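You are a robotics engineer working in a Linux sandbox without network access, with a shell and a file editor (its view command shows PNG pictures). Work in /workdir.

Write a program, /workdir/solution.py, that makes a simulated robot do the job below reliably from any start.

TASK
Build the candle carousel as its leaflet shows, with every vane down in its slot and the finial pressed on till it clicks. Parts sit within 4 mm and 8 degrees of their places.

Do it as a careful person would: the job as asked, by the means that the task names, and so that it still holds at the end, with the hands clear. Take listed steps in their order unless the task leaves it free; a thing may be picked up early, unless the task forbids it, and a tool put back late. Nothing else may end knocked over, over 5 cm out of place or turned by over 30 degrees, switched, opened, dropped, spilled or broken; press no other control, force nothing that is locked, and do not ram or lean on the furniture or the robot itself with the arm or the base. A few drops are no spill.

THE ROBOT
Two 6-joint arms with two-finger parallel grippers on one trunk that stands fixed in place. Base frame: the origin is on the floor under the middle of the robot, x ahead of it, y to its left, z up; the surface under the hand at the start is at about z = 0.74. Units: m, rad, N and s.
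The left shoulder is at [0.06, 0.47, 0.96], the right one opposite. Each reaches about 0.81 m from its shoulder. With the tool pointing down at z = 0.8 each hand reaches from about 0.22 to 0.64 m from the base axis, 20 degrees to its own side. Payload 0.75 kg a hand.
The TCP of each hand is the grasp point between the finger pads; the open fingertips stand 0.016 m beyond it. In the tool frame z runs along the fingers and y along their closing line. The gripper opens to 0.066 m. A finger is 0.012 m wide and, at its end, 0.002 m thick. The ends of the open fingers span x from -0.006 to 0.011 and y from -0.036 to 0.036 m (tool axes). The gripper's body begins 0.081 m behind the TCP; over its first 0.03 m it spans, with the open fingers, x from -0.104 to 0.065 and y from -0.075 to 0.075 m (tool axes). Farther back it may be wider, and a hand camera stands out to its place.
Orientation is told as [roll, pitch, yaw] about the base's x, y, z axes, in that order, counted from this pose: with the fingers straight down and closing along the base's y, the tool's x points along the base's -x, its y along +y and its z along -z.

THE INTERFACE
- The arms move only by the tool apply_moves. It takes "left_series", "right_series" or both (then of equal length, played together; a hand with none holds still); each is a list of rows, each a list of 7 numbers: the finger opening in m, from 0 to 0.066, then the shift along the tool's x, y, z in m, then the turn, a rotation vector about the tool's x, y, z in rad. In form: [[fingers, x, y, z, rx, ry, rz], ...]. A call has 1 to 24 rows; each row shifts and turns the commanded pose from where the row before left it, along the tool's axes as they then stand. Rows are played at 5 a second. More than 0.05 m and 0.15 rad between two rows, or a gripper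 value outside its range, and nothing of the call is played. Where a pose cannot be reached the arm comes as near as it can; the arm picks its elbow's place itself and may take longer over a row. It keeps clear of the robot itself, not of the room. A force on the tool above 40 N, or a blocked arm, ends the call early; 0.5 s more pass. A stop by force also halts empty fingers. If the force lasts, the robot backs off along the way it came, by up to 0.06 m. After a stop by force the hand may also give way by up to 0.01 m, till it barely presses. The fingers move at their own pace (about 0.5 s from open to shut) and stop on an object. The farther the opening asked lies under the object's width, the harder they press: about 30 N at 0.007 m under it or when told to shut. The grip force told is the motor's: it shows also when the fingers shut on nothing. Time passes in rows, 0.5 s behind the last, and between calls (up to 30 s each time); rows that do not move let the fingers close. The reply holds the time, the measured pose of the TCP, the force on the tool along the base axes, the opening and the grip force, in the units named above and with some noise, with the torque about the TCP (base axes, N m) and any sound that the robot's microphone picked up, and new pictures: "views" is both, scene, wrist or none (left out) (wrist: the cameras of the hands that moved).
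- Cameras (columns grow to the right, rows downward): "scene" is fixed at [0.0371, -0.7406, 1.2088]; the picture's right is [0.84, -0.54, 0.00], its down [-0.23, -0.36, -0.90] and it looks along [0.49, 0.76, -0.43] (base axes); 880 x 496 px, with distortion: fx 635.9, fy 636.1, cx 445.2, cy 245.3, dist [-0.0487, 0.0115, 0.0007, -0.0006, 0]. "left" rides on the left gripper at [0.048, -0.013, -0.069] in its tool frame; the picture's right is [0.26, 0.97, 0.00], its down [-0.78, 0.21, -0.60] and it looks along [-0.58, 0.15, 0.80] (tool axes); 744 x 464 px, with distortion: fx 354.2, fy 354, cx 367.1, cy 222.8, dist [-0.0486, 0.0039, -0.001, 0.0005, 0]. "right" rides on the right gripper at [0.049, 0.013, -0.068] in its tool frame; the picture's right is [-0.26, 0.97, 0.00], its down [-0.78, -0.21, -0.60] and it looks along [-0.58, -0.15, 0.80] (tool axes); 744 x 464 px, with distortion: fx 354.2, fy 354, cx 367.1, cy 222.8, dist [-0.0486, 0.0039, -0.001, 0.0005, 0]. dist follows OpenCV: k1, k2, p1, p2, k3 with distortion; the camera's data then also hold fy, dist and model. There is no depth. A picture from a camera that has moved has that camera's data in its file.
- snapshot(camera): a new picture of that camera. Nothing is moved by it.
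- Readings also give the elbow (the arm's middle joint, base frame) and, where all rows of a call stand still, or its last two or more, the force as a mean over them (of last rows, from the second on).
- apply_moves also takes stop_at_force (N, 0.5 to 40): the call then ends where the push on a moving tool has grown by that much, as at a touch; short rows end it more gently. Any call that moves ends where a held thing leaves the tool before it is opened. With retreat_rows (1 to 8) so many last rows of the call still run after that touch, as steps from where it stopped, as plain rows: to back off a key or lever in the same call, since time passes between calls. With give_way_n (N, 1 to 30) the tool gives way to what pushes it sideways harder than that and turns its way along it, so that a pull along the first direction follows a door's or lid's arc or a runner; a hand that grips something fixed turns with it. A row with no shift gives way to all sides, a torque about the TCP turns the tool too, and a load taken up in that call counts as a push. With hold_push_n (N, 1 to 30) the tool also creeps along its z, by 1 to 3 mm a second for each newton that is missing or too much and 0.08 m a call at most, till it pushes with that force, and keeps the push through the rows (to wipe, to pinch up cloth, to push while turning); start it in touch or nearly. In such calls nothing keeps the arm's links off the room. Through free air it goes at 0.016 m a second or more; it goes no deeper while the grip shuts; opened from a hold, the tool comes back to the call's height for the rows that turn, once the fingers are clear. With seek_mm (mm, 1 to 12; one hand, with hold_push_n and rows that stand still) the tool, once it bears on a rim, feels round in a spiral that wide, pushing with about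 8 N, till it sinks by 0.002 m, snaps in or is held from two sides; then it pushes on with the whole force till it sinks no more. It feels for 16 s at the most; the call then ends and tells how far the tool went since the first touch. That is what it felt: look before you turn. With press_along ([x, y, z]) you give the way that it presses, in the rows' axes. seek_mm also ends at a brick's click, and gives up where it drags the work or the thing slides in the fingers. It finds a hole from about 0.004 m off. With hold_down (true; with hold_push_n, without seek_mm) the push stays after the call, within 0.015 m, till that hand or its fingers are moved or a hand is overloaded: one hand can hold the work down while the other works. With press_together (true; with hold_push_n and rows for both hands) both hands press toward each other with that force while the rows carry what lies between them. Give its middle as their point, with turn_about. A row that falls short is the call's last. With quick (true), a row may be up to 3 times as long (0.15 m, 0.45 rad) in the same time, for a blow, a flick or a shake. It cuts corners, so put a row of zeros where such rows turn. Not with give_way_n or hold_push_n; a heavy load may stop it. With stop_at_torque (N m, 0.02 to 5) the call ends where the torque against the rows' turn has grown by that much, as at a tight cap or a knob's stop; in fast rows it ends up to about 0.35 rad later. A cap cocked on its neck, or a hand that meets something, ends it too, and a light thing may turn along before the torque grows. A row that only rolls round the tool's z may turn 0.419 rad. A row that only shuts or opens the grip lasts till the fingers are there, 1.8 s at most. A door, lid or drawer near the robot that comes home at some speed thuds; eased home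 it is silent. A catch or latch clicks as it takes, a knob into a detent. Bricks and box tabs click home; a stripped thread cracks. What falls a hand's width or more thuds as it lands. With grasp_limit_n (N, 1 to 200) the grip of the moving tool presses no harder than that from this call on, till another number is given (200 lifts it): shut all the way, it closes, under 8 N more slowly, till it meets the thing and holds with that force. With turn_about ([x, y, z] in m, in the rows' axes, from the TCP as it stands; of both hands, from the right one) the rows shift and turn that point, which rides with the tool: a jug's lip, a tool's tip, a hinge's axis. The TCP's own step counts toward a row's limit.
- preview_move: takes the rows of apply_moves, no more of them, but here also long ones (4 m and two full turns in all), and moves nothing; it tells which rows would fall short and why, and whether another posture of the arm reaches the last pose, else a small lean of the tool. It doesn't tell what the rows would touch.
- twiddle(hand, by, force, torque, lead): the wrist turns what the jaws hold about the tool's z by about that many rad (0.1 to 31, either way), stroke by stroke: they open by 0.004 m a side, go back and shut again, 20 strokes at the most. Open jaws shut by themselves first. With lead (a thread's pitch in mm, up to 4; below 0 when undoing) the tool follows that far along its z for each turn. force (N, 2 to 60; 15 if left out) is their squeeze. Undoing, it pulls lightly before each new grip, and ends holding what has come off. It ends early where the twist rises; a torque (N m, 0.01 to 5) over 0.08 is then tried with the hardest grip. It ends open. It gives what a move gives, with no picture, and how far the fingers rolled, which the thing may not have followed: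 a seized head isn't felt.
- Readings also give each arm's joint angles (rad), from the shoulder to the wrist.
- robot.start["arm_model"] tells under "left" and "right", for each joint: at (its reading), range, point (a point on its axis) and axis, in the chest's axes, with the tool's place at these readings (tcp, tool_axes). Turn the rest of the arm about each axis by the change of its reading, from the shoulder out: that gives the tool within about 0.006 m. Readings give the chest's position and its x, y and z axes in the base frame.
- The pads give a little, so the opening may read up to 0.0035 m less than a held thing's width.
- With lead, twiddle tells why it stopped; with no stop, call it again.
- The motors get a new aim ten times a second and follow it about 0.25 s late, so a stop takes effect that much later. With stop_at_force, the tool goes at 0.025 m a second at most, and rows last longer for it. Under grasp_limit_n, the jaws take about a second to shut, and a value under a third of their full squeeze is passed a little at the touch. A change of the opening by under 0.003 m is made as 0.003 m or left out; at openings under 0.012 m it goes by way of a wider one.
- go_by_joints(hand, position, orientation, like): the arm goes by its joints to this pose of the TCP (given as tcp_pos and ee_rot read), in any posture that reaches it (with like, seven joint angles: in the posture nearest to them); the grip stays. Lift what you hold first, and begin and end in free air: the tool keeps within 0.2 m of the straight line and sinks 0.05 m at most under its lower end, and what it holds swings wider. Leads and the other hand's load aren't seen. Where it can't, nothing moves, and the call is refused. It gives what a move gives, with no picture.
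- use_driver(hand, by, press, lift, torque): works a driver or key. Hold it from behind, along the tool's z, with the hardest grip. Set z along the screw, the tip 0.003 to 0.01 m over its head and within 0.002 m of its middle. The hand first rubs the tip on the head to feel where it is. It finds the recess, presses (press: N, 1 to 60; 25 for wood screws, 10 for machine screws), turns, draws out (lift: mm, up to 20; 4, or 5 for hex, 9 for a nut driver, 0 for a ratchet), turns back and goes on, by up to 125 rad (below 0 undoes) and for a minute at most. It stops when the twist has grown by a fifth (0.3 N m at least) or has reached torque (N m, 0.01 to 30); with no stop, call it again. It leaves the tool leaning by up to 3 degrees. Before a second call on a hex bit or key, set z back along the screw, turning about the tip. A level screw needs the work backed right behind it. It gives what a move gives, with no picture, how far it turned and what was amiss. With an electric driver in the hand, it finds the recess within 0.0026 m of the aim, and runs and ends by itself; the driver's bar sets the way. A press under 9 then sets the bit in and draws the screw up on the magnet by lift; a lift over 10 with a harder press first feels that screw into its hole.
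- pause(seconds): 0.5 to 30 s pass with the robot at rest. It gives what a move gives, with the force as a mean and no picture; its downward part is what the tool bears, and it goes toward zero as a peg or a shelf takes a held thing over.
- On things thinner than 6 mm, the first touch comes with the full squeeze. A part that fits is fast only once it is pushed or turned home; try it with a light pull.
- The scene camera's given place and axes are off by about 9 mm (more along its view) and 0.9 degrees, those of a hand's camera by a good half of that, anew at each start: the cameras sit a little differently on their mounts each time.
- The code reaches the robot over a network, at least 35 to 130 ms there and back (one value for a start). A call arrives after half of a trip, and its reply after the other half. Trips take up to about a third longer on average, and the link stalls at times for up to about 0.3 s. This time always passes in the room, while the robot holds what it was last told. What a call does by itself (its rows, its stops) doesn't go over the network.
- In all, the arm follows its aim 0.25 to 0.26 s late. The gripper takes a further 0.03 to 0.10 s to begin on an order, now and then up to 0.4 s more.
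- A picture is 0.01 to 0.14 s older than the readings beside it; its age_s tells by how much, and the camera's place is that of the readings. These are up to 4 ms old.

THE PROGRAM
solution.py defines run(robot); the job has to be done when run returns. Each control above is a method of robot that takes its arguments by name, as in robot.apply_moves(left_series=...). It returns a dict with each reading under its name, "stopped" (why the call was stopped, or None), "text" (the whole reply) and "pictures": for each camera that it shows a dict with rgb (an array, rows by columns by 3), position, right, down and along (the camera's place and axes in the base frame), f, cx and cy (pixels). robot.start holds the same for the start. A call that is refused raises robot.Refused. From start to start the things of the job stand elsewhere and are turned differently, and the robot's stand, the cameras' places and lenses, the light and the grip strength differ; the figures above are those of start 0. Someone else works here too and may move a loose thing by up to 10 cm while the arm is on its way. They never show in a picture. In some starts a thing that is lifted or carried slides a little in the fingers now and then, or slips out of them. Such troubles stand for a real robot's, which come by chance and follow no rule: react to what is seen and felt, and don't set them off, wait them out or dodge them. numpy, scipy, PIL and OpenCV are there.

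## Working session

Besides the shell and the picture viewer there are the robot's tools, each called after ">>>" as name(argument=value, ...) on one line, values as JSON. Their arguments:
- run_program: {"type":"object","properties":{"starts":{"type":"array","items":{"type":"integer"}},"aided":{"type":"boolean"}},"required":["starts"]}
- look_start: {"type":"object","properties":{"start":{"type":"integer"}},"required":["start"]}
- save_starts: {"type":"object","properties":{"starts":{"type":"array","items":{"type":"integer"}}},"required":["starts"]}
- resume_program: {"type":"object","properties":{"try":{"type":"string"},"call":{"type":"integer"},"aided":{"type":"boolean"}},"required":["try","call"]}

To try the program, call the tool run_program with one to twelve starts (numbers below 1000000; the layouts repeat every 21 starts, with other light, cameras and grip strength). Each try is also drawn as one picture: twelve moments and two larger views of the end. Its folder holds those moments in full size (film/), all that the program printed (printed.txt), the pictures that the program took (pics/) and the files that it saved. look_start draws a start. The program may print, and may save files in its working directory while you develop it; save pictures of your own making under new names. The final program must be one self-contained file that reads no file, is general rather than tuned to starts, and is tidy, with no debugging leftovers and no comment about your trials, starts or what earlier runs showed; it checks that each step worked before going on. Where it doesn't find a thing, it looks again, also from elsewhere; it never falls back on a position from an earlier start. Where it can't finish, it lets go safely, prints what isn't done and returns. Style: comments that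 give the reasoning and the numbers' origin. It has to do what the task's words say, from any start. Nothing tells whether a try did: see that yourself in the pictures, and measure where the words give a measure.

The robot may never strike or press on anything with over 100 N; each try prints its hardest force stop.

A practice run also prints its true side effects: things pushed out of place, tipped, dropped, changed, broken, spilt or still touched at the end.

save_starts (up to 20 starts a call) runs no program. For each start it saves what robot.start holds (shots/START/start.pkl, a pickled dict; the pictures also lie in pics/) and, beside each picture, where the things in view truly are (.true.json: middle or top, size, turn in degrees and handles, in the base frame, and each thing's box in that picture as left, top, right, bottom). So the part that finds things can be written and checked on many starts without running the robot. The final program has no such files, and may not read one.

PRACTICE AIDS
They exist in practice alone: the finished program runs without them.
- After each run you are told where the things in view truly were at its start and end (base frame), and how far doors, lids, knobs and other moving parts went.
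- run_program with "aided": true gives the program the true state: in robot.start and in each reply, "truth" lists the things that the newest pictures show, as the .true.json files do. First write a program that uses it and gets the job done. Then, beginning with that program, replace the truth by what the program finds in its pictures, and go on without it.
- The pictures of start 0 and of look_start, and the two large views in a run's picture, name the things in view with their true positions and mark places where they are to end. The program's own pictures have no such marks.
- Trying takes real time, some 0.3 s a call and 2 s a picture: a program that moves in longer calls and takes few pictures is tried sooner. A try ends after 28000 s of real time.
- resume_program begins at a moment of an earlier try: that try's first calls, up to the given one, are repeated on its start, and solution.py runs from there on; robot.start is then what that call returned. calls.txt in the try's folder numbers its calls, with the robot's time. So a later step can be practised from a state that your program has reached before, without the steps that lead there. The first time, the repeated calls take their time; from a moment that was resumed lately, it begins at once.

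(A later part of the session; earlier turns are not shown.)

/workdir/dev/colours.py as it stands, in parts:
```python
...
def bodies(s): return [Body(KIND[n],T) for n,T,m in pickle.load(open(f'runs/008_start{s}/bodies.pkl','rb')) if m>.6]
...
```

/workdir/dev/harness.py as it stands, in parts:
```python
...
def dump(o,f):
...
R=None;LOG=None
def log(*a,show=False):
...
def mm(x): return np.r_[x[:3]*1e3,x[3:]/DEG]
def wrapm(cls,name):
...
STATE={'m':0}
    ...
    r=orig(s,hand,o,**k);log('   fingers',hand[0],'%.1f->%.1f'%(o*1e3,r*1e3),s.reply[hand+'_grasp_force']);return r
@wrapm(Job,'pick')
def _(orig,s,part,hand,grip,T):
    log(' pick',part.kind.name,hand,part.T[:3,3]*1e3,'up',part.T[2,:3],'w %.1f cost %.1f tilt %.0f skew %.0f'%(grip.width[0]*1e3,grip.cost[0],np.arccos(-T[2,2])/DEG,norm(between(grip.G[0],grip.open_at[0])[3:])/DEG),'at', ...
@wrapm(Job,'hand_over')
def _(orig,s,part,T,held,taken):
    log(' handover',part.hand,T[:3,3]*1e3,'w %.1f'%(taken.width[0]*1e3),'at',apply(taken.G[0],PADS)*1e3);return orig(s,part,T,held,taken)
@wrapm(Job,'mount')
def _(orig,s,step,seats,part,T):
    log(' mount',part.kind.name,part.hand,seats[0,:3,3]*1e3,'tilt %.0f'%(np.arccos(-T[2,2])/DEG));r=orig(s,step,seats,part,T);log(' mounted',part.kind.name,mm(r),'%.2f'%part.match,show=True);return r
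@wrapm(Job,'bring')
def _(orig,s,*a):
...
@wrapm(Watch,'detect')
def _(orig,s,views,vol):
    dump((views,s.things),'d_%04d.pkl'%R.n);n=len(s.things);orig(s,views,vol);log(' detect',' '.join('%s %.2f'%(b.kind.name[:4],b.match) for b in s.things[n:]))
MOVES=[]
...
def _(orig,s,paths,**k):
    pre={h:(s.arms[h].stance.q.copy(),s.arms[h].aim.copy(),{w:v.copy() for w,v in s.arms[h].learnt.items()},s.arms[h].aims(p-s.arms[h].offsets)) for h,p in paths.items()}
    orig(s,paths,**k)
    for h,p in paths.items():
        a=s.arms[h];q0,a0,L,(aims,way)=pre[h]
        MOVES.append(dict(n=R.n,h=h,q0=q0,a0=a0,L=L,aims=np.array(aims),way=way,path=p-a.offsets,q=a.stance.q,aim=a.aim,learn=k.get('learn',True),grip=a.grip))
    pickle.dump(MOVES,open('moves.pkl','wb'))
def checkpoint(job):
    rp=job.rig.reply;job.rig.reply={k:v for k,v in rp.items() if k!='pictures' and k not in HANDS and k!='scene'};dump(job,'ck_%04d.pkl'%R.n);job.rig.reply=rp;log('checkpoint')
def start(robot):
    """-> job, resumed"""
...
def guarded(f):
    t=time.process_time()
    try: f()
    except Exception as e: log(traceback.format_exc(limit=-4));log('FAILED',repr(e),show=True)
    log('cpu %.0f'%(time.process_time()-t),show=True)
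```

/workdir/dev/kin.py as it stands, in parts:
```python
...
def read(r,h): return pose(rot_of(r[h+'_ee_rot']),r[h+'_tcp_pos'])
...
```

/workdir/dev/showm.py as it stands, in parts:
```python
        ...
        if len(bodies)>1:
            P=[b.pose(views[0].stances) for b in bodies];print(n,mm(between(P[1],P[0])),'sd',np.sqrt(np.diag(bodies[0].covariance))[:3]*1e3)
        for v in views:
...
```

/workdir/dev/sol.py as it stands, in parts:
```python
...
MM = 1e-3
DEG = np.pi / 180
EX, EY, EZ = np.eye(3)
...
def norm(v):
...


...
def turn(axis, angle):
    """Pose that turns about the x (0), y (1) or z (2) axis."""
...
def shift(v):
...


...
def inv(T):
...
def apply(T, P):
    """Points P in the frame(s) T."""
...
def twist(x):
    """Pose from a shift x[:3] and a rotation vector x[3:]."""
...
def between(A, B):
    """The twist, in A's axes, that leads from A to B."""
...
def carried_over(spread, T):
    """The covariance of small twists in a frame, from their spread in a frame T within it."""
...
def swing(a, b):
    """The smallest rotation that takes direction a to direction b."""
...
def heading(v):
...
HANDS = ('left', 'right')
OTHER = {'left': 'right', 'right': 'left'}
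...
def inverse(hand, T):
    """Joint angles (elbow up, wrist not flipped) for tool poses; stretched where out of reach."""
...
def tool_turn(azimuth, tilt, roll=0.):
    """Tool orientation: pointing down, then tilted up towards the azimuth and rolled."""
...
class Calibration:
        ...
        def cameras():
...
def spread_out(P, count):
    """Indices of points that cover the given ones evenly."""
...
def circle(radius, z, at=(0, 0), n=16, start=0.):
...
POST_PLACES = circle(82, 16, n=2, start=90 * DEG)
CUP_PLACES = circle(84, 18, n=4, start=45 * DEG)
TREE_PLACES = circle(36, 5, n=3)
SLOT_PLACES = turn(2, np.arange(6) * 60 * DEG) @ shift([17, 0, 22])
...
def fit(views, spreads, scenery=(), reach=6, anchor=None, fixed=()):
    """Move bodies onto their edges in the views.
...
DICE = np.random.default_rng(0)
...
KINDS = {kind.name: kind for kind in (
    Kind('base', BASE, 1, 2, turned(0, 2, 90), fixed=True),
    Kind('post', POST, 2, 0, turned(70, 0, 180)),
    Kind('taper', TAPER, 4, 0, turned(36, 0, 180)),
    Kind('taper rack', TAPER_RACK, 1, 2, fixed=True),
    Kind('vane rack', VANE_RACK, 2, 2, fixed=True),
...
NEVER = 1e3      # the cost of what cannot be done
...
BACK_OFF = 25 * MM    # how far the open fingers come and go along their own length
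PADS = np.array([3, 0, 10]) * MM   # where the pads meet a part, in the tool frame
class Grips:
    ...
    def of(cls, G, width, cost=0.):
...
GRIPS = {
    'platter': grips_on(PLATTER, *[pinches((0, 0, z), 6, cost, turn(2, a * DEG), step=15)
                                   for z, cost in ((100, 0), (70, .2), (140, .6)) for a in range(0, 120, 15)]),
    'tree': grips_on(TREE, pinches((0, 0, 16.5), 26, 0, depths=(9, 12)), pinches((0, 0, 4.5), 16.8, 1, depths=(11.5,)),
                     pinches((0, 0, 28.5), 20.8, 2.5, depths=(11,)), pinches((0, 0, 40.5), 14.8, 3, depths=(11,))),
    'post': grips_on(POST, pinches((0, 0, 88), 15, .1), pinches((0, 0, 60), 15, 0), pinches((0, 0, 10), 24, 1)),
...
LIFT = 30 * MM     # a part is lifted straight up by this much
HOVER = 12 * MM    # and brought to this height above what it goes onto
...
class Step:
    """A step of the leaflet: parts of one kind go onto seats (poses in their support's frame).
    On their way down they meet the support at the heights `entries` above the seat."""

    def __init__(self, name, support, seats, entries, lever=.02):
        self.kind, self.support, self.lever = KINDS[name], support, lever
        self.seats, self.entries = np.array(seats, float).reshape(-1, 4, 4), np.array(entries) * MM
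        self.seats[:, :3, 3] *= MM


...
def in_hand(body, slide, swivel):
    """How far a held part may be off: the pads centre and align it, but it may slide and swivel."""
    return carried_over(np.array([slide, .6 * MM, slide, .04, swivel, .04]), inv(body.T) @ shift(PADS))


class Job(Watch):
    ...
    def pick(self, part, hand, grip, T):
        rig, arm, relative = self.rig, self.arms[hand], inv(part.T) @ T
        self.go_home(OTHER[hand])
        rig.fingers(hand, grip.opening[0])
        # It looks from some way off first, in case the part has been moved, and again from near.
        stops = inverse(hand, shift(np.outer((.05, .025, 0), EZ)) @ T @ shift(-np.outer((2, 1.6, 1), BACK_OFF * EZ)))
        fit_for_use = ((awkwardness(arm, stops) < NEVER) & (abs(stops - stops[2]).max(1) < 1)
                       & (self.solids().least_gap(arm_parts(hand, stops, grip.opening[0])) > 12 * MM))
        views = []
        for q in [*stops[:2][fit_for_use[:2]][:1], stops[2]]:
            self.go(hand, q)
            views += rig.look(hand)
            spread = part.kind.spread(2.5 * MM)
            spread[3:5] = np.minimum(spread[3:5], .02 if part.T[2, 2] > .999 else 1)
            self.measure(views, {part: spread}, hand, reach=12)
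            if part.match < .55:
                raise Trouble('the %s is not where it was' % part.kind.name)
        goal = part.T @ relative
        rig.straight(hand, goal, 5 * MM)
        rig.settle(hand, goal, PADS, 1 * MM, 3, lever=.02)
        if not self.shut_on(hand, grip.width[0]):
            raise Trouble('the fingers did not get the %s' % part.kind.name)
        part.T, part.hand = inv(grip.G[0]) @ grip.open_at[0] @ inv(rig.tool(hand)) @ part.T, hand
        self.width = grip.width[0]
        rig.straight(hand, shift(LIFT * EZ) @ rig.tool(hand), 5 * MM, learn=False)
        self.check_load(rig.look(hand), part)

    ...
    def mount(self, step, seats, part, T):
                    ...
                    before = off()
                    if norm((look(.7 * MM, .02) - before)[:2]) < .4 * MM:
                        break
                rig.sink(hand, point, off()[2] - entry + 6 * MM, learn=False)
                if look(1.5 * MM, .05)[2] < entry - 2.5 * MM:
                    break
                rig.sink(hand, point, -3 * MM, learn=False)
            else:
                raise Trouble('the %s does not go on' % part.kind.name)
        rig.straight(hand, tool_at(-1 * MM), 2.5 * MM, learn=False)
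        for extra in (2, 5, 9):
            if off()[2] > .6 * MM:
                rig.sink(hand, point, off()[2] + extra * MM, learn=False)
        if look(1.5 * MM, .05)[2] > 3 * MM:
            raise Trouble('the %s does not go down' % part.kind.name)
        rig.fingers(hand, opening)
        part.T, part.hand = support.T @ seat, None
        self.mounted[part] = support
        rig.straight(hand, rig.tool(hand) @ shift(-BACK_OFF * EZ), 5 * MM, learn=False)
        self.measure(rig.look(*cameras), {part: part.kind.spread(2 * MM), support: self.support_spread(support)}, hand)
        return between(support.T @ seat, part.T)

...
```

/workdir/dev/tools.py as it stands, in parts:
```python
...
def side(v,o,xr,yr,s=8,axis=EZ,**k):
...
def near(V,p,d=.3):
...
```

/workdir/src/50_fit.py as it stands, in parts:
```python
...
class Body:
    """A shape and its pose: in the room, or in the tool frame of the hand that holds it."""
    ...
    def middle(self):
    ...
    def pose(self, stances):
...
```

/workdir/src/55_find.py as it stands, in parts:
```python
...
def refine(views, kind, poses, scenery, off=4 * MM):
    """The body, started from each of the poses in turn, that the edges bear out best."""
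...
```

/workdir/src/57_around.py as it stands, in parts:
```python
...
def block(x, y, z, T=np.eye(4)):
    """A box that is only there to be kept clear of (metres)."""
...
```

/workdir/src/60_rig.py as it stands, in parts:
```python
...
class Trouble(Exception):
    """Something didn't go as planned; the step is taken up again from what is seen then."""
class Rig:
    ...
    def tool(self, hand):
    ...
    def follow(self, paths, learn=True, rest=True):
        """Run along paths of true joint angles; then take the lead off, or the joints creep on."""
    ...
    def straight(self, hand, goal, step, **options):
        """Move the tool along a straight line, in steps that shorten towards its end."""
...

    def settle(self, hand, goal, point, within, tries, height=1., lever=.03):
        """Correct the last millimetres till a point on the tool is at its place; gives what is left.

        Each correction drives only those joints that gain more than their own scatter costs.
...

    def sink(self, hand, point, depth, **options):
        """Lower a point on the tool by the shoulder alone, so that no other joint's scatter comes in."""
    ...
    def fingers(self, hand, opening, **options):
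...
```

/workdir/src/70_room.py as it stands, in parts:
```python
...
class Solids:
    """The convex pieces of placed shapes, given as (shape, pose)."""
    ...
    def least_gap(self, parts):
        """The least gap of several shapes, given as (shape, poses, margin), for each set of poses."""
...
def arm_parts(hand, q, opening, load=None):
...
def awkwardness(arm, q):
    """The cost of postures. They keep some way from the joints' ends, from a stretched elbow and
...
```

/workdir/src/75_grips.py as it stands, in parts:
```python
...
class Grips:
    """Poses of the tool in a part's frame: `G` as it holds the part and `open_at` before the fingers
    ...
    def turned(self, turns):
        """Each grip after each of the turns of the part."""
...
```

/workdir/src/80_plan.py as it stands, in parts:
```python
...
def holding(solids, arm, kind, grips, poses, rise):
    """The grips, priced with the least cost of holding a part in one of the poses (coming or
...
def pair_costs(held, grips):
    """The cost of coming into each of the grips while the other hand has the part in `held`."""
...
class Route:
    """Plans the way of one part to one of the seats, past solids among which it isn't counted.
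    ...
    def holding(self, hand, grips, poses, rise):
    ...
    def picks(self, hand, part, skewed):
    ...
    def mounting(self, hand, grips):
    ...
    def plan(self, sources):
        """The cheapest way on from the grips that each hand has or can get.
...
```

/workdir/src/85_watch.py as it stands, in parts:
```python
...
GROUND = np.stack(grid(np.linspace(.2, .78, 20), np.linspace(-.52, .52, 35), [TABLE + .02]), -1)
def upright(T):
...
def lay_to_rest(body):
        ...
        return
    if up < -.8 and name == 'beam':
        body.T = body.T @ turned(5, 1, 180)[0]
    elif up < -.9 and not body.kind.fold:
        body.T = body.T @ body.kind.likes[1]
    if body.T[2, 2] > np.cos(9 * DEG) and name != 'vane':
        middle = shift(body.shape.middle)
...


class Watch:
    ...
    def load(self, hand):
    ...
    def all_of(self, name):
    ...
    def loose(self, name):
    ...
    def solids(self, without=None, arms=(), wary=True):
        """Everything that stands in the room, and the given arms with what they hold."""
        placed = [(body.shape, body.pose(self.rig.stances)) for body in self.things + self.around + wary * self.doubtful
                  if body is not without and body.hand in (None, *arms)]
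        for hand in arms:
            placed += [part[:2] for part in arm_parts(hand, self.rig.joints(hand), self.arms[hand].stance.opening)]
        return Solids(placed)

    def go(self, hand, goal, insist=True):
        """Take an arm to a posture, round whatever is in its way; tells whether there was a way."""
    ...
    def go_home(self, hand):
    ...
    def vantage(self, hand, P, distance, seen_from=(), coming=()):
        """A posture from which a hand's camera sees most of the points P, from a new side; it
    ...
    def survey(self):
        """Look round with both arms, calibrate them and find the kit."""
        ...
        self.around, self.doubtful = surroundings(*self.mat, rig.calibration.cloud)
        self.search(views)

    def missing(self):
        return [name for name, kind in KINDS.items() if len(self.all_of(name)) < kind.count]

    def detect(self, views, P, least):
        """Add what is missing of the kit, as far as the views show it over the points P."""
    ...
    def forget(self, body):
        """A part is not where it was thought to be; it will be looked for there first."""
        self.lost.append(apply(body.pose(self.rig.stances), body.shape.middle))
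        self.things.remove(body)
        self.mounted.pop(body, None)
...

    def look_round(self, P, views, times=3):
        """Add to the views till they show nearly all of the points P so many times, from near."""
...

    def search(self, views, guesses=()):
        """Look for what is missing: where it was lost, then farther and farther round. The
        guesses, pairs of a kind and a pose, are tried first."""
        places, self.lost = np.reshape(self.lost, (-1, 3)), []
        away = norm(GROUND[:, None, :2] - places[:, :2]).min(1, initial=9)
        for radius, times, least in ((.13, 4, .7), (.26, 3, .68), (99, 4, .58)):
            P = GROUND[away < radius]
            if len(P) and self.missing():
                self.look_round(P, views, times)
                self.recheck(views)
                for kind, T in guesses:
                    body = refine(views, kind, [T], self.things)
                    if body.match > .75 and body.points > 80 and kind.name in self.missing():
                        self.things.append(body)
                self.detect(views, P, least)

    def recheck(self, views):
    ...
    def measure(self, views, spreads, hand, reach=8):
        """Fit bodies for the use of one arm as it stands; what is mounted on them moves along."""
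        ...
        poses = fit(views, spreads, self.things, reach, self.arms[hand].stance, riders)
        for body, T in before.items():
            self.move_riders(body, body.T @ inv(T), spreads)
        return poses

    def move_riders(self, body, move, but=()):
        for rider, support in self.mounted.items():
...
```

```bash
cd /workdir && cat > src/87_hands.py <<'E'
# ---------------------------------------------------------------------------------------------
# Taking, passing and putting down parts
# ---------------------------------------------------------------------------------------------

def in_hand(body, slide, swivel):
    """How far a held part may be off: the pads centre and align it, but it may slide and swivel."""
    return carried_over(np.array([slide, .6 * MM, slide, .04, swivel, .04]), inv(body.T) @ shift(PADS))


# Slides (m) and swivels (rad) between the pads that are too large for one fit to follow.
SLIDES = shift(PADS) @ twist([np.eye(6)[k] * size * sign for k, size in ((0, .005), (2, .005), (4, .16))
                              for sign in (1, -1, 2, -2)]) @ shift(-PADS)


class Hands(Watch):
    """What the hands do with a part, each time with a check that it worked."""

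    def holds(self, hand):
        return self.arms[hand].stance.opening > .4 * MM

    def grip_of(self, part):
        # The pads give by about 1.2 mm.
        return Grips.of(inv(part.T), self.arms[part.hand].stance.opening + 1.2 * MM)

    def shut_on(self, hand, part, grip):
        width = self.rig.fingers(hand, 0)
        if not (self.holds(hand) and -5 * MM < width - grip.width[0] < 4 * MM):
            self.let_go(hand, max(grip.opening[0], width + 6 * MM))
            raise Trouble('the fingers did not get the %s' % part.kind.name)

    def let_go(self, hand, opening):
        self.rig.fingers(hand, opening)
        self.rig.straight(hand, self.rig.tool(hand) @ shift(-BACK_OFF * EZ), 5 * MM, learn=False)

    def track(self, views, part, slide, swivel, hand=None, others=None, wide=False):
        """Measure how a part lies in its hand, along with other bodies; gives the fitted poses."""
        hand, before = hand or part.hand, part.match

        def measured():
            return self.measure(views, {part: in_hand(part, slide, swivel), **(others or {})}, hand, 10)

        if not self.holds(part.hand):
            raise Trouble('the %s has slipped out' % part.kind.name)
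        poses = measured()
        for _ in range(3 * (wide or part.match < .85 * before)):
            trials = [Body(part.shape, move @ part.T, part.hand) for move in [np.eye(4), *SLIDES]]
            for trial in trials:
                fit(views, {trial: in_hand(trial, 2 * MM, .08)}, [body for body in self.things if body is not part],
                    6, self.arms[hand].stance)
            best = max(trials, key=lambda trial: trial.merit)
            if best.merit < trials[0].merit + .04:
                break
            part.T = best.T
            poses = measured()
        if part.match < .45:
            raise Trouble('the %s does not lie in the hand as expected' % part.kind.name)
        return poses

    def pick(self, part, hand, grip, T):
        """Take a loose part in a grip, for which the tool has to be at about T."""
        rig, arm, planned = self.rig, self.arms[hand], part.T
        self.go_home(OTHER[hand])
        rig.fingers(hand, grip.opening[0])
        # It looks from some way off first, in case the part has been moved, and again from near.
        stops = inverse(hand, shift(np.outer((.05, .025, 0), EZ)) @ T @ shift(-np.outer((2, 1.6, 1), BACK_OFF * EZ)))
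        fit_for_use = ((awkwardness(arm, stops) < NEVER) & (abs(stops - stops[2]).max(1) < 1)
                       & (self.solids().least_gap(arm_parts(hand, stops, grip.opening[0])) > 12 * MM))
        views = []
        for q in [*stops[:2][fit_for_use[:2]][:1], stops[2]]:
            self.go(hand, q)
            views += rig.look(hand)
            spread = part.kind.spread(2.5 * MM)
            spread[3:5] = np.minimum(spread[3:5], .02 if part.T[2, 2] > .9999 else 1)
            self.measure(views, {part: spread}, hand, 12)
            self.measure(views[-1:], {part: spread / 8}, hand, 4)
            if part.points > 30 and part.match < .55:
                self.forget(part)
                raise Trouble('the %s is not where it was' % part.kind.name)
        goal = part.T @ inv(planned) @ T
        if not part.kind.fold:
            # A round part's turn about its axis means nothing, and is kept as planned.
            part.T = pose(swing(planned[:3, 2], part.T[:3, 2]) @ planned[:3, :3], part.T[:3, 3])
            goal = part.T @ inv(planned) @ T
        if norm(between(T, goal)[:3]) > 7 * MM:
            raise Trouble('the %s has shifted' % part.kind.name)
        rig.straight(hand, goal, 5 * MM)
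        rig.settle(hand, goal, PADS, 1 * MM, 4)
        try:
            self.shut_on(hand, part, grip)
        except Trouble:
            self.forget(part)
            raise
        part.T, part.hand, self.rest = inv(grip.G[0]) @ grip.open_at[0] @ inv(rig.tool(hand)) @ part.T, hand, part.T
        rig.straight(hand, shift(LIFT * EZ) @ rig.tool(hand), 5 * MM, learn=False)
        self.track(rig.look(hand), part, 2 * MM, .12, wide=True)

    def hand_over(self, part, T, held, taken):
        """Pass a part from the grip `held`, with that hand's tool at T, into the grip `taken`."""
        rig, giver, taker = self.rig, part.hand, OTHER[part.hand]
        self.go_home(taker)
        self.go(giver, inverse(giver, T))
        rig.fingers(taker, taken.opening[0])
        self.go(taker, inverse(taker, rig.tool(giver) @ part.T @ taken.G[0] @ shift(-BACK_OFF * EZ)))
        planned = part.T
        poses = self.track(rig.look(*HANDS), part, 1.5 * MM, .06, taker, wide=True)
        if not part.kind.fold:
            part.T = pose(swing(planned[:3, 2], part.T[:3, 2]) @ planned[:3, :3], part.T[:3, 3])
        if pair_costs(self.grip_of(part), taken)[0] >= NEVER:
            raise Trouble('the %s has slid in the fingers' % part.kind.name)
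        there = poses[self.arms[giver].stance] @ part.T
        rig.straight(taker, there @ taken.G[0], 5 * MM)
        rig.settle(taker, there @ taken.G[0], PADS, .7 * MM, 5)
        there = inv(rig.tool(taker)) @ there
        self.shut_on(taker, part, taken)
        part.T, part.hand = there, taker
        self.let_go(giver, held.opening[0])
        self.track(rig.look(*HANDS), part, 2 * MM, .12, wide=True)

    def put_down(self, part):
        """Set a held part down on a free place of the mat: upright, as it lay, or else anyhow."""
        rig, hand, held, (mat, deep, wide), n = self.rig, part.hand, self.grip_of(part), self.mat, 150
        self.go_home(OTHER[hand])
        others = Solids((body.shape, body.T) for body in self.things if not body.hand)
        pointing_down = tool_turn(0, DICE.uniform(.2, 1, n), DICE.uniform(-np.pi, np.pi, n)) @ part.T
        for turned_so in (np.eye(4), self.rest, pointing_down):
            T = pose(turn(2, DICE.uniform(-np.pi, np.pi, n)) @ turned_so, np.zeros(3))
            T = T @ shift(-part.shape.middle)
            T[:, :3, 3] += apply(mat, DICE.uniform(-1, 1, (n, 3)) * (deep - .06, wide - .06, 0))
            T[:, 2, 3] += mat[2, 3] - apply(T, part.shape.corners)[..., 2].min(1)
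            T = T[(others.gap(part.shape, T, .04) >= .04)
                  & (self.solids(part).gap(part.shape, shift(.012 * EZ) @ T) > 8 * MM)][:40]
            if len(T):
                grips, (T,) = holding(self.solids(part), self.arms[hand], part.kind, held, T, LIFT)
                if grips.cost[0] < NEVER:
                    break
        else:
            raise Trouble('there is no place to put the %s down' % part.kind.name)
        self.go(hand, inverse(hand, shift(LIFT * EZ) @ T))
        rig.straight(hand, shift(-2 * MM * EZ) @ T, 3 * MM, learn=False)
        part.T, part.hand = rig.tool(hand) @ part.T, None
        self.forget(part)
        self.let_go(hand, held.opening[0])
E
cat > src/90_job.py <<'E'
# ---------------------------------------------------------------------------------------------
# The job
# ---------------------------------------------------------------------------------------------

class Step:
    """A step of the leaflet: parts of one kind go onto seats (poses in their support's frame).
    On their way down they meet the support at the heights `entries` above the seat; a turn
    puts them off there as much as a shift of `lever` times its angle."""

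    def __init__(self, name, support, seats, entries, lever=.01):
        self.kind, self.support, self.lever = KINDS[name], support, lever
        self.seats, self.entries = np.array(seats, float).reshape(-1, 4, 4), np.array(entries) * MM
        self.seats[:, :3, 3] *= MM

    def nearest(self, seats, T):
        """The seat, turned as the part's symmetry allows, that is nearest to a pose in the support's frame."""
        options = (seats[:, None] @ self.kind.turns).reshape(-1, 4, 4)
        return options[norm(between(options, T) * (30, 30, 30, 1, 1, 1)).argmin()]


STEPS = [Step('platter', 'base', shift([0, 0, 19]), [23]),
         Step('tree', 'platter', shift(TREE_PLACES), [10.2]),
         Step('post', 'base', shift(POST_PLACES), [16]),
         Step('beam', 'base', shift([0, 0, 141]), [43, 15], .06),
         Step('taper', 'base', shift(CUP_PLACES), [12]),
         Step('hub', 'platter', shift([0, 0, 147]) @ turn(2, 30 * DEG), [18]),
         Step('vane', 'hub', SLOT_PLACES[0::2], [13.1], .015),
         Step('vane', 'hub', SLOT_PLACES[1::2], [13.1], .015),
         Step('finial', 'hub', shift([0, 0, 22]), [8])]


def support_spread(support):
    """The base is fixed; platter and hub spin freely and rock a little on their pins."""
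    rock, spin = (.008, .01) if support.kind.fixed else (.015, .08)
    return np.array([1.5 * MM, 1.5 * MM, 1.5 * MM, rock, rock, spin])


class Mounting:
    """Puts a held part onto a seat, by what both hand cameras show of it and of its support."""

    def __init__(self, job, step, seat, part):
        self.job, self.rig, self.step, self.seat, self.part, self.hand = job, job.rig, step, seat, part, part.hand
        self.support, self.cameras = job.support(step), [part.hand]

    @property
    def point(self):
        return self.part.T[:3, 3]

    def tool_at(self, height):
        return shift(height * EZ) @ upright(self.support.T @ self.seat) @ inv(self.part.T)

    def off(self):
        return between(self.support.T @ self.seat, self.rig.tool(self.hand) @ self.part.T)

    def look(self, slide=1.5 * MM, swivel=.05, wide=False):
        self.job.track(self.rig.look(*self.cameras), self.part, slide, swivel,
                       others={self.support: support_spread(self.support)}, wide=wide)
        if not self.part.kind.fold:
            # A round part's turn about its axis means nothing; it must not make the hand turn.
            self.part.T = self.part.T @ turn(2, self.spin - heading((inv(self.support.T) @ self.rig.tool(self.hand) @ self.part.T)[:3, 0]) * 0)
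        return self.off()

    def approach(self):
        """Hold the part over its seat, and bring the other hand's camera to look from the side."""
        job, hand, other, T = self.job, self.hand, OTHER[self.hand], self.tool_at(0)
        job.go_home(other)
        job.go(hand, inverse(hand, self.tool_at(self.step.entries[0] + HOVER)))
        coming = [part[:2] for back in (0, BACK_OFF)
                  for part in arm_parts(hand, inverse(hand, T @ shift(-back * EZ)), job.grip_of(self.part).opening[0])]
        mouth = np.vstack([circle(12, self.step.entries[0] / MM + h, n=8) for h in (0, 10)]) * MM
        eye = (self.rig.tool(hand) @ self.rig.calibration.eyes[hand])[:3, 3]
        for _ in range(3):
            q = job.vantage(other, apply(self.support.T @ self.seat, mouth), .15, [eye], coming)
            if q is not None and job.go(other, q, insist=False):
                self.cameras.append(other)
                break
        self.look(2 * MM, .1, wide=True)
        if norm(between(T, self.tool_at(0)) * (1, 1, 1, .04, .04, .01)) > 6 * MM:
            # It has slid on the way; the hand may have to stand quite otherwise now.
            route = job.route(self.step, self.seat[None], self.part)
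            grips, (T,) = route.mounting(hand, job.grip_of(self.part))
            if grips.cost[0] >= NEVER or norm(between(T, self.tool_at(0))[3:]) > .05:
                raise Trouble('the %s has slid in the fingers' % self.part.kind.name)

    def enter(self, entry):
        """Line the part up just above an entry and let it down into it, till that works."""
        rig, hand = self.rig, self.hand
        for _ in range(7):
            for _ in range(3):
                # The last millimetres go along the shoulder's arc, so it starts from above on that arc.
                arc = rig.arc(hand, self.point)
                goal = shift(3.5 * MM * arc / arc[2]) @ self.tool_at(entry - .5 * MM)
                if norm(between(rig.tool(hand), goal)[:3]) > 7 * MM:
                    rig.straight(hand, goal, 4 * MM)
                rig.settle(hand, goal, self.point, .5 * MM, 8, .25, self.step.lever)
                before = self.off()
                if norm((self.look(.7 * MM, .02) - before)[:2]) < .4 * MM:
                    break
            rig.sink(hand, self.point, self.off()[2] - entry + 6 * MM, learn=False)
            off = self.look()
            if off[2] < entry - 2.5 * MM and norm(off[:2]) < 3 * MM:
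                return
            rig.sink(hand, self.point, off[2] - entry - 3 * MM, learn=False)
        raise Trouble('the %s does not go on' % self.part.kind.name)

    def lower(self):
        """Take the part down to its seat, and press lightly if it stays above it."""
        self.rig.straight(self.hand, self.tool_at(-1.5 * MM), 2.5 * MM, learn=False)
        for extra in (4, 9, 16, 0):
            gap = self.look()[2]
            if gap < 1.2 * MM or not extra:
                break
            self.rig.sink(self.hand, self.point, gap + extra * MM, learn=False)
        if gap > 3 * MM:
            raise Trouble('the %s does not go down' % self.part.kind.name)

    def run(self):
        job, rig, hand, part = self.job, self.rig, self.hand, self.part
        self.approach()
        try:
            for entry in self.step.entries:
                self.enter(entry)
            self.lower()
        except Trouble:
            if job.holds(hand):
                rig.straight(hand, shift((self.step.entries[0] + HOVER - self.off()[2]) * EZ) @ rig.tool(hand),
                             3 * MM, learn=False)
            raise
        opening = job.grip_of(part).opening[0]
        part.T, part.hand = self.support.T @ self.seat, None
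        job.let_go(hand, opening)
        if not job.confirm(self.step, part, rig.look(*self.cameras), hand):
            job.forget(part)
            raise Trouble('the %s does not sit in its place' % part.kind.name)


class Job(Hands):
    """Works through the leaflet."""

    MOST_TROUBLES = 30

    def __init__(self, robot):
        super().__init__(robot)
        self.shunned, self.trying, self.rest = [], None, np.eye(4)

    def support(self, step):
        return self.all_of(step.support)[0]

    def route(self, step, seats, part, wary=True):
        return Route(self.arms, step.kind, self.solids(part, wary=wary), self.support(step).T @ seats,
                     step.entries[0], self.shunned)

    def free_seats(self, step):
        taken = [body.T[:3, 3] for body in self.all_of(step.kind.name) if body in self.mounted]
        return step.seats[[all(norm(T[:3, 3] - p) > 8 * MM for p in taken) for T in self.support(step).T @ step.seats]]

    def due(self):
        return next((step for step in STEPS if len(self.free_seats(step))), None)

    def seat_order(self, step):
        """The free seats; first those that would lose most by waiting until the others are taken."""
        seats, support, now, losses = self.free_seats(step), self.support(step), self.solids(), []
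        for k, seat in enumerate(support.T @ seats if len(seats) > 1 else ()):
            later = Solids(now.placed + [(step.kind.shape, T) for T in support.T @ np.delete(seats, k, 0)])
            a, b = (sum(min(holding(solids, arm, step.kind, GRIPS[step.kind.name], seat, step.entries[0] + HOVER)[0].cost.min(), 5)
                        for arm in self.arms.values()) for solids in (now, later))
            losses.append(b - a + seat[0, 3])
        return seats[np.argsort(losses or [0])[::-1], None]

    def choose(self, step, seats):
        """The loose part that is easiest to take to a seat, with its hand, grip and tool pose; or None."""
        plans = []
        for skewed, wary in ((False, True), (True, True), (True, False)):
            for part in self.loose(step.kind.name):
                route = self.route(step, seats, part, wary)
                cost, hand, chain, _ = route.plan({hand: route.picks(hand, part, skewed) for hand in HANDS})
                plans.append((cost + 2 * (not wary), part, hand, chain, route))
                if cost < 1.5:
                    break
            if min(plan[0] for plan in plans) < 7:
                break
        cost, part, hand, chain, route = min(plans, key=lambda plan: plan[0])
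        if cost < NEVER:
            return part, hand, chain[0], route.holding(hand, chain[0], part.T, LIFT)[1][0]

    def confirm(self, step, part, views, hand):
        """Count a part as mounted if the views show it on a free seat, well within the task's limits."""
        support, seats = self.support(step), self.free_seats(step)
        for spread in (2.5 * MM, 1.5 * MM):
            self.measure(views, {part: part.kind.spread(spread), support: support_spread(support)}, hand, 10)
        T = inv(support.T) @ part.T
        off = between(step.nearest(seats, T), T)
        if part.match > .55 and norm(off[:2]) < 3 * MM and off[2] < 2.2 * MM and norm(off[3:5]) < 6 * DEG:
            self.mounted[part] = support
        return part in self.mounted

    def find_again(self, step):
        """Look for what was lost or never found; what was lost over its seat may well sit in it."""
        views = []
        for T in self.support(step).T @ self.free_seats(step):
            if step.kind.name in self.missing() and any(
                    norm(place - apply(T, step.kind.shape.middle)) < .05 for place in self.lost):
                skin = step.kind.shape.skin[:, :3]
                self.look_round(apply(T, skin[spread_out(skin, 20)]), views)
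                part = refine(views, step.kind, [T], self.things)
                if part.match > .66:
                    self.things.append(part)
                    self.confirm(step, part, views, views[-1].hand)
        self.search(views)
        if len(self.free_seats(step)) and not self.loose(step.kind.name):
            raise Trouble('no %s is to be found' % step.kind.name)

    def bring(self, step):
        """Take one part to one of the step's free seats, or as far as it can be taken for now."""
        part, order = self.load('left') or self.load('right'), self.seat_order(step)
        if part and part.kind is not step.kind:
            return self.put_down(part)
        if not part:
            if self.lost or not self.loose(step.kind.name):
                return self.find_again(step)
            k, choice = next(((k, choice) for k, seats in enumerate(order) if (choice := self.choose(step, seats))), (0, None))
            if not choice:
                raise Trouble('no %s can be taken to its place' % step.kind.name)
            part, self.trying, order = choice[0], choice[3], order[k:]
            self.pick(*choice)
        for seats in order:
            for _ in range(4):
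                route, held = self.route(step, seats, part), self.grip_of(part)
                cost, hand, chain, T = route.plan({part.hand: held})
                if cost >= NEVER:
                    break
                if len(chain) == 1:
                    self.trying = route.mounting(hand, held)[1][0]
                    seat = step.nearest(seats, inv(self.support(step).T) @ self.trying @ part.T)
                    return Mounting(self, step, seat, part).run()
                self.hand_over(part, T, *chain[:2])
        self.put_down(part)
        raise Trouble('the %s could not be taken to its place in that grip' % step.kind.name)

    def recover(self, trouble):
        """Take note of what went wrong, so that the next try is another one."""
        print('Trying again, since %s.' % trouble)
        if self.trying is not None:
            self.shunned.append(self.trying)
        for hand in HANDS:
            if self.load(hand) and not self.holds(hand):
                self.forget(self.load(hand))

    def build(self):
        troubles = 0
        while step := self.due():
            self.trying = None
            try:
                self.bring(step)
            except Trouble as trouble:
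                troubles += 1
                if troubles > self.MOST_TROUBLES:
                    raise
                self.recover(trouble)
E
python - <<'E'
def sub(f,a,b,n=1):
    s=open(f).read();assert s.count(a)>=1,(f,a);open(f,'w').write(s.replace(a,b) if n==0 else s.replace(a,b,n))
# round parts: keep the turn about their axis out of all fits
f='src/90_job.py'
sub(f,'''        if not self.part.kind.fold:
            # A round part's turn about its axis means nothing; it must not make the hand turn.
            self.part.T = self.part.T @ turn(2, self.spin - heading((inv(self.support.T) @ self.rig.tool(self.hand) @ self.part.T)[:3, 0]) * 0)
''','')
f='src/87_hands.py'
sub(f,'''        if not part.kind.fold:
            # A round part's turn about its axis means nothing, and is kept as planned.
            part.T = pose(swing(planned[:3, 2], part.T[:3, 2]) @ planned[:3, :3], part.T[:3, 3])
            goal = part.T @ inv(planned) @ T
''','')
sub(f,'''        planned = part.T
        poses = self.track''','''        poses = self.track''')
sub(f,'''        if not part.kind.fold:
            part.T = pose(swing(planned[:3, 2], part.T[:3, 2]) @ planned[:3, :3], part.T[:3, 3])
''','')
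f='src/85_watch.py'
sub(f,'''        for body, T in before.items():
            self.move_riders''','''        for body, T in before.items():
            if not body.kind.fold:
                # A round part's turn about its axis means nothing, and must not make a hand turn.
                body.T = pose(swing(T[:3, 2], body.T[:3, 2]) @ T[:3, :3], body.T[:3, 3])
            self.move_riders''')
sub(f,'''    def search(self, views, guesses=()):
        """Look for what is missing: where it was lost, then farther and farther round. The
        guesses, pairs of a kind and a pose, are tried first."""''','''    def search(self, views):
        """Look for what is missing: where it was lost, then farther and farther round."""''')
sub(f,'''                for kind, T in guesses:
                    body = refine(views, kind, [T], self.things)
                    if body.match > .75 and body.points > 80 and kind.name in self.missing():
                        self.things.append(body)
''','')
sub(f,'''                self.detect(views, P, least)
''','''                self.detect(views, GROUND[away < radius + .06], least)
        self.lost = []
''')
sub(f,"        places, self.lost = np.reshape(self.lost, (-1, 3)), []\n        away = norm(GROUND[:, None, :2] - places[:, :2]).min(1, initial=9)\n        for radius, times, least in ((.13, 4, .7), (.26, 3, .68), (99, 4, .58)):\n","        for radius, times, least in ((.13, 4, .7), (.26, 3, .68), (99, 4, .58)):\n            away = norm(GROUND[:, None, :2] - np.reshape(self.lost, (-1, 3))[:, :2]).min(1, initial=9)\n")
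sub(f,'''        self.search(views)

    def missing''','''        self.search(views)
        # The posts come on pegs, which stay behind.
        self.around += [block((-.005, .005), (-.005, .005), (0, .016), post.T) for post in self.all_of('post') if post.T[2, 2] > .99]

    def missing''')
sub(f,'''    if up < -.8 and name == 'beam':
        body.T = body.T @ turned(5, 1, 180)[0]
''','''    if name == 'beam':
        body.T = body.T @ turned(5, 1, 180 * (up < 0))[0]
''')
sub(f,"    if body.T[2, 2] > np.cos(9 * DEG) and name != 'vane':","    if body.T[2, 2] > np.cos((20 if name == 'beam' and abs(body.T[2, 1]) < .03 else 9) * DEG) and name != 'vane':")
sub('src/60_rig.py',"height=1., lever=.03):","height=1., lever=.012):")
f='dev/harness.py'
sub(f,"def _(orig,s,views,vol):\n    dump((views,s.things),'d_%04d.pkl'%R.n);n=len(s.things);orig(s,views,vol);log(' detect',' '.join('%s %.2f'%(b.kind.name[:4],b.match) for b in s.things[n:]))",
"def _(orig,s,views,P_,least):\n    dump((views,s.things,P_,least),'d_%04d.pkl'%R.n);n=len(s.things);orig(s,views,P_,least);log(' detect',len(views),' '.join('%s %.2f'%(b.kind.name[:4],b.match)+(' %s up %.2f'%(b.T[:3,3]*1e3,b.T[2,2]) if n else '') for b in s.things[n:]),'missing',s.missing(),show=bool(n))")
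sub(f,'''@wrapm(Job,'mount')
def _(orig,s,step,seats,part,T):
    log(' mount',part.kind.name,part.hand,seats[0,:3,3]*1e3,'tilt %.0f'%(np.arccos(-T[2,2])/DEG));r=orig(s,step,seats,part,T);log(' mounted',part.kind.name,mm(r),'%.2f'%part.match,show=True);return r
''','''@wrapm(Mounting,'run')
def _(orig,s):
    checkpoint(s.job);log(' mount',s.part.kind.name,s.hand,s.seat[:3,3]*1e3,'tilt %.0f'%(np.arccos(-s.tool_at(0)[2,2])/DEG));return orig(s)
@wrapm(Job,'confirm')
def _(orig,s,step,part,*a):
    seats=s.free_seats(step);r=orig(s,step,part,*a);T=inv(s.support(step).T)@part.T;log(' mounted' if r else ' NOT mounted',part.kind.name,mm(between(step.nearest(seats,T),T)),'%.2f'%part.match);return r
@wrapm(Job,'recover')
def _(orig,s,t):
    log(traceback.format_exc(limit=-3).replace('/workdir/dev/','')[-420:] if 0 else '',' TROUBLE',t,[f.name for f in traceback.extract_tb(t.__traceback__) if f.name not in('_','<lambda>')][1:]);checkpoint(s,'tr');STATE['t']=STATE.get('t',0)+1
    if STATE['t']>STATE.get('most',99): raise RuntimeError('enough')
    return orig(s,t)
@wrapm(Hands,'put_down')
def _(orig,s,part):
    log(' put down',part.kind.name,part.hand);return orig(s,part)
@wrapm(Watch,'forget')
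def _(orig,s,b):
    orig(s,b);log(' forget',b.kind.name,s.lost[-1]*1e3)
''')
sub(f,"@wrapm(Job,'pick')","@wrapm(Hands,'pick')")
sub(f,"@wrapm(Job,'hand_over')\ndef _(orig,s,part,T,held,taken):\n    log(","@wrapm(Hands,'hand_over')\ndef _(orig,s,part,T,held,taken):\n    checkpoint(s);log(")
sub(f,"def checkpoint(job):","def checkpoint(job,name='ck'):")
sub(f,"dump(job,'ck_%04d.pkl'%R.n);job.rig.reply=rp;log('checkpoint')","dump(job,name+'_%04d.pkl'%R.n);job.rig.reply=rp")
sub(f,"    pickle.dump(MOVES,open('moves.pkl','wb'))\n","")
sub(f,"    log('cpu %.0f'","    pickle.dump(MOVES,open('moves.pkl','wb'));log('cpu %.0f'")
sub('dev/showm.py',",'sd',np.sqrt(np.diag(bodies[0].covariance))[:3]*1e3)",")")
E
./py -c "import harness" && cat > solution.py <<'E'
import sys;sys.path.insert(0,'/workdir/dev')
from harness import *
def run(robot):
    job,resumed=start(robot);STATE['most']=4
    def f():
        if not resumed: job.survey()
        if not hasattr(job,'lost'):
            job.lost,job.shunned,job.trying,job.rest=[],[],None,np.eye(4);job.mat=(job.around[0].T,.185,.366)
        job.build()
    guarded(f)
E
echo "012_start2 513" > resume.txt
```

```text
(no output)
```

```bash
cd /workdir && python - <<'E'
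def sub(f,a,b,n=1):
    s=open(f).read();assert s.count(a)>=1,(f,a);open(f,'w').write(s.replace(a,b) if n==0 else s.replace(a,b,n))
f='src/85_watch.py'
sub(f,'''        """A part is not where it was thought to be; it will be looked for there first."""
        self.lost.append(apply(body.pose(self.rig.stances), body.shape.middle))
''','''        """A part is not where it was thought to be. Till it is found, the arms keep clear of that place."""
        self.lost.append(Body(body.shape, body.pose(self.rig.stances)))
''')
sub(f,"np.reshape(self.lost, (-1, 3))[:, :2]","np.reshape([body.middle[:2] for body in self.lost], (-1, 2))")
sub(f,'''        placed = [(body.shape, body.pose(self.rig.stances)) for body in self.things + self.around + wary * self.doubtful
                  if body is not without and body.hand in (None, *arms)]
''','''        placed = [(body.shape, body.pose(self.rig.stances))
                  for body in self.things + self.lost + self.around + wary * self.doubtful
                  if body is not without and body.hand in (None, *arms)]
''')
sub('src/90_job.py',"norm(place - apply(T, step.kind.shape.middle)) < .05 for place in self.lost","norm(body.middle - apply(T, step.kind.shape.middle)) < .05 for body in self.lost")
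sub('dev/harness.py',"s.lost[-1]*1e3","s.lost[-1].middle*1e3")
E
./py -c "import harness"
```

```text
(no output)
```

>>> resume_program(try="012_start2", call=513, aided=true)

```text
start 2: the program ran to its end; ended at 1433 s after 321 calls; force stops 0; side effects: cc vane5 is still touched; picture: runs/016_start2/film.png
truly, at the start (base frame, m): carousel platter middle [0.619, -0.327, 0.83], turned 4.0 degrees; wooden tree middle [0.657, -0.151, 0.768], turned 3.0 degrees; wooden tree middle [0.596, -0.119, 0.776], turned 128.0 degrees; wooden tree middle [0.657, -0.069, 0.768], turned 26.0 degrees; turned post middle [0.378, -0.14, 0.818], turned -90.0 degrees; turned post middle [0.378, -0.2, 0.818], turned -90.0 degrees; cross beam middle [0.313, 0.03, 0.753], turned -90.0 degrees; small taper middle [0.303, -0.14, 0.784], turned -90.0 degrees; small taper middle [0.303, -0.19, 0.784], turned -90.0 degrees; small taper middle [0.303, -0.24, 0.784], turned -90.0 degrees; small taper middle [0.303, -0.29, 0.784], turned -90.0 degrees; rotor hub middle [0.456, -0.284, 0.763], turned -2.0 degrees; rotor vane middle [0.448, 0.345, 0.759], turned -155.0 degrees; rotor vane middle [0.324, 0.241, 0.759], turned -110.0 degrees; rotor vane middle [0.43, 0.23, 0.761], turned 1.0 degrees; rotor vane middle [0.586, 0.339, 0.758], turned -153.0 degrees
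truly, at the end (base frame, m): carousel platter middle [0.488, 0.03, 0.849], turned 33.0 degrees; wooden tree middle [0.472, -0.002, 0.801], turned 81.0 degrees; wooden tree middle [0.524, 0.032, 0.801], turned 138.0 degrees; wooden tree middle [0.468, 0.06, 0.801], turned 3.0 degrees; turned post middle [0.488, -0.052, 0.834], turned 121.0 degrees; turned post middle [0.488, 0.112, 0.834], turned 4.0 degrees; cross beam middle [0.487, 0.03, 0.894], turned -90.0 degrees; small taper middle [0.429, 0.089, 0.802], turned -55.0 degrees; small taper middle [0.547, 0.089, 0.802], turned -101.0 degrees; small taper middle [0.547, -0.029, 0.802], turned 161.0 degrees; small taper middle [0.428, -0.03, 0.802], turned -126.0 degrees; rotor hub middle [0.488, 0.03, 0.929], turned 98.0 degrees; rotor vane middle [0.479, 0.088, 0.936], turned 98.0 degrees; rotor vane middle [0.324, 0.241, 0.759], turned -110.0 degrees; rotor vane middle [0.543, 0.009, 0.939], turned -22.0 degrees; rotor vane middle [0.586, 0.339, 0.758], turned -153.0 degrees
Trying again, since there is no clear way for the left arm.
Trying again, since there is no clear way for the left arm.
Trying again, since the vane is not where it was.
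819 1376  detect 9 vane 0.90 [655.3 213.5 744.8] up 0.34 missing []
Trying again, since there is no clear way for the left arm.
834 1433 FAILED RuntimeError('enough')
834 1433 cpu 35
```

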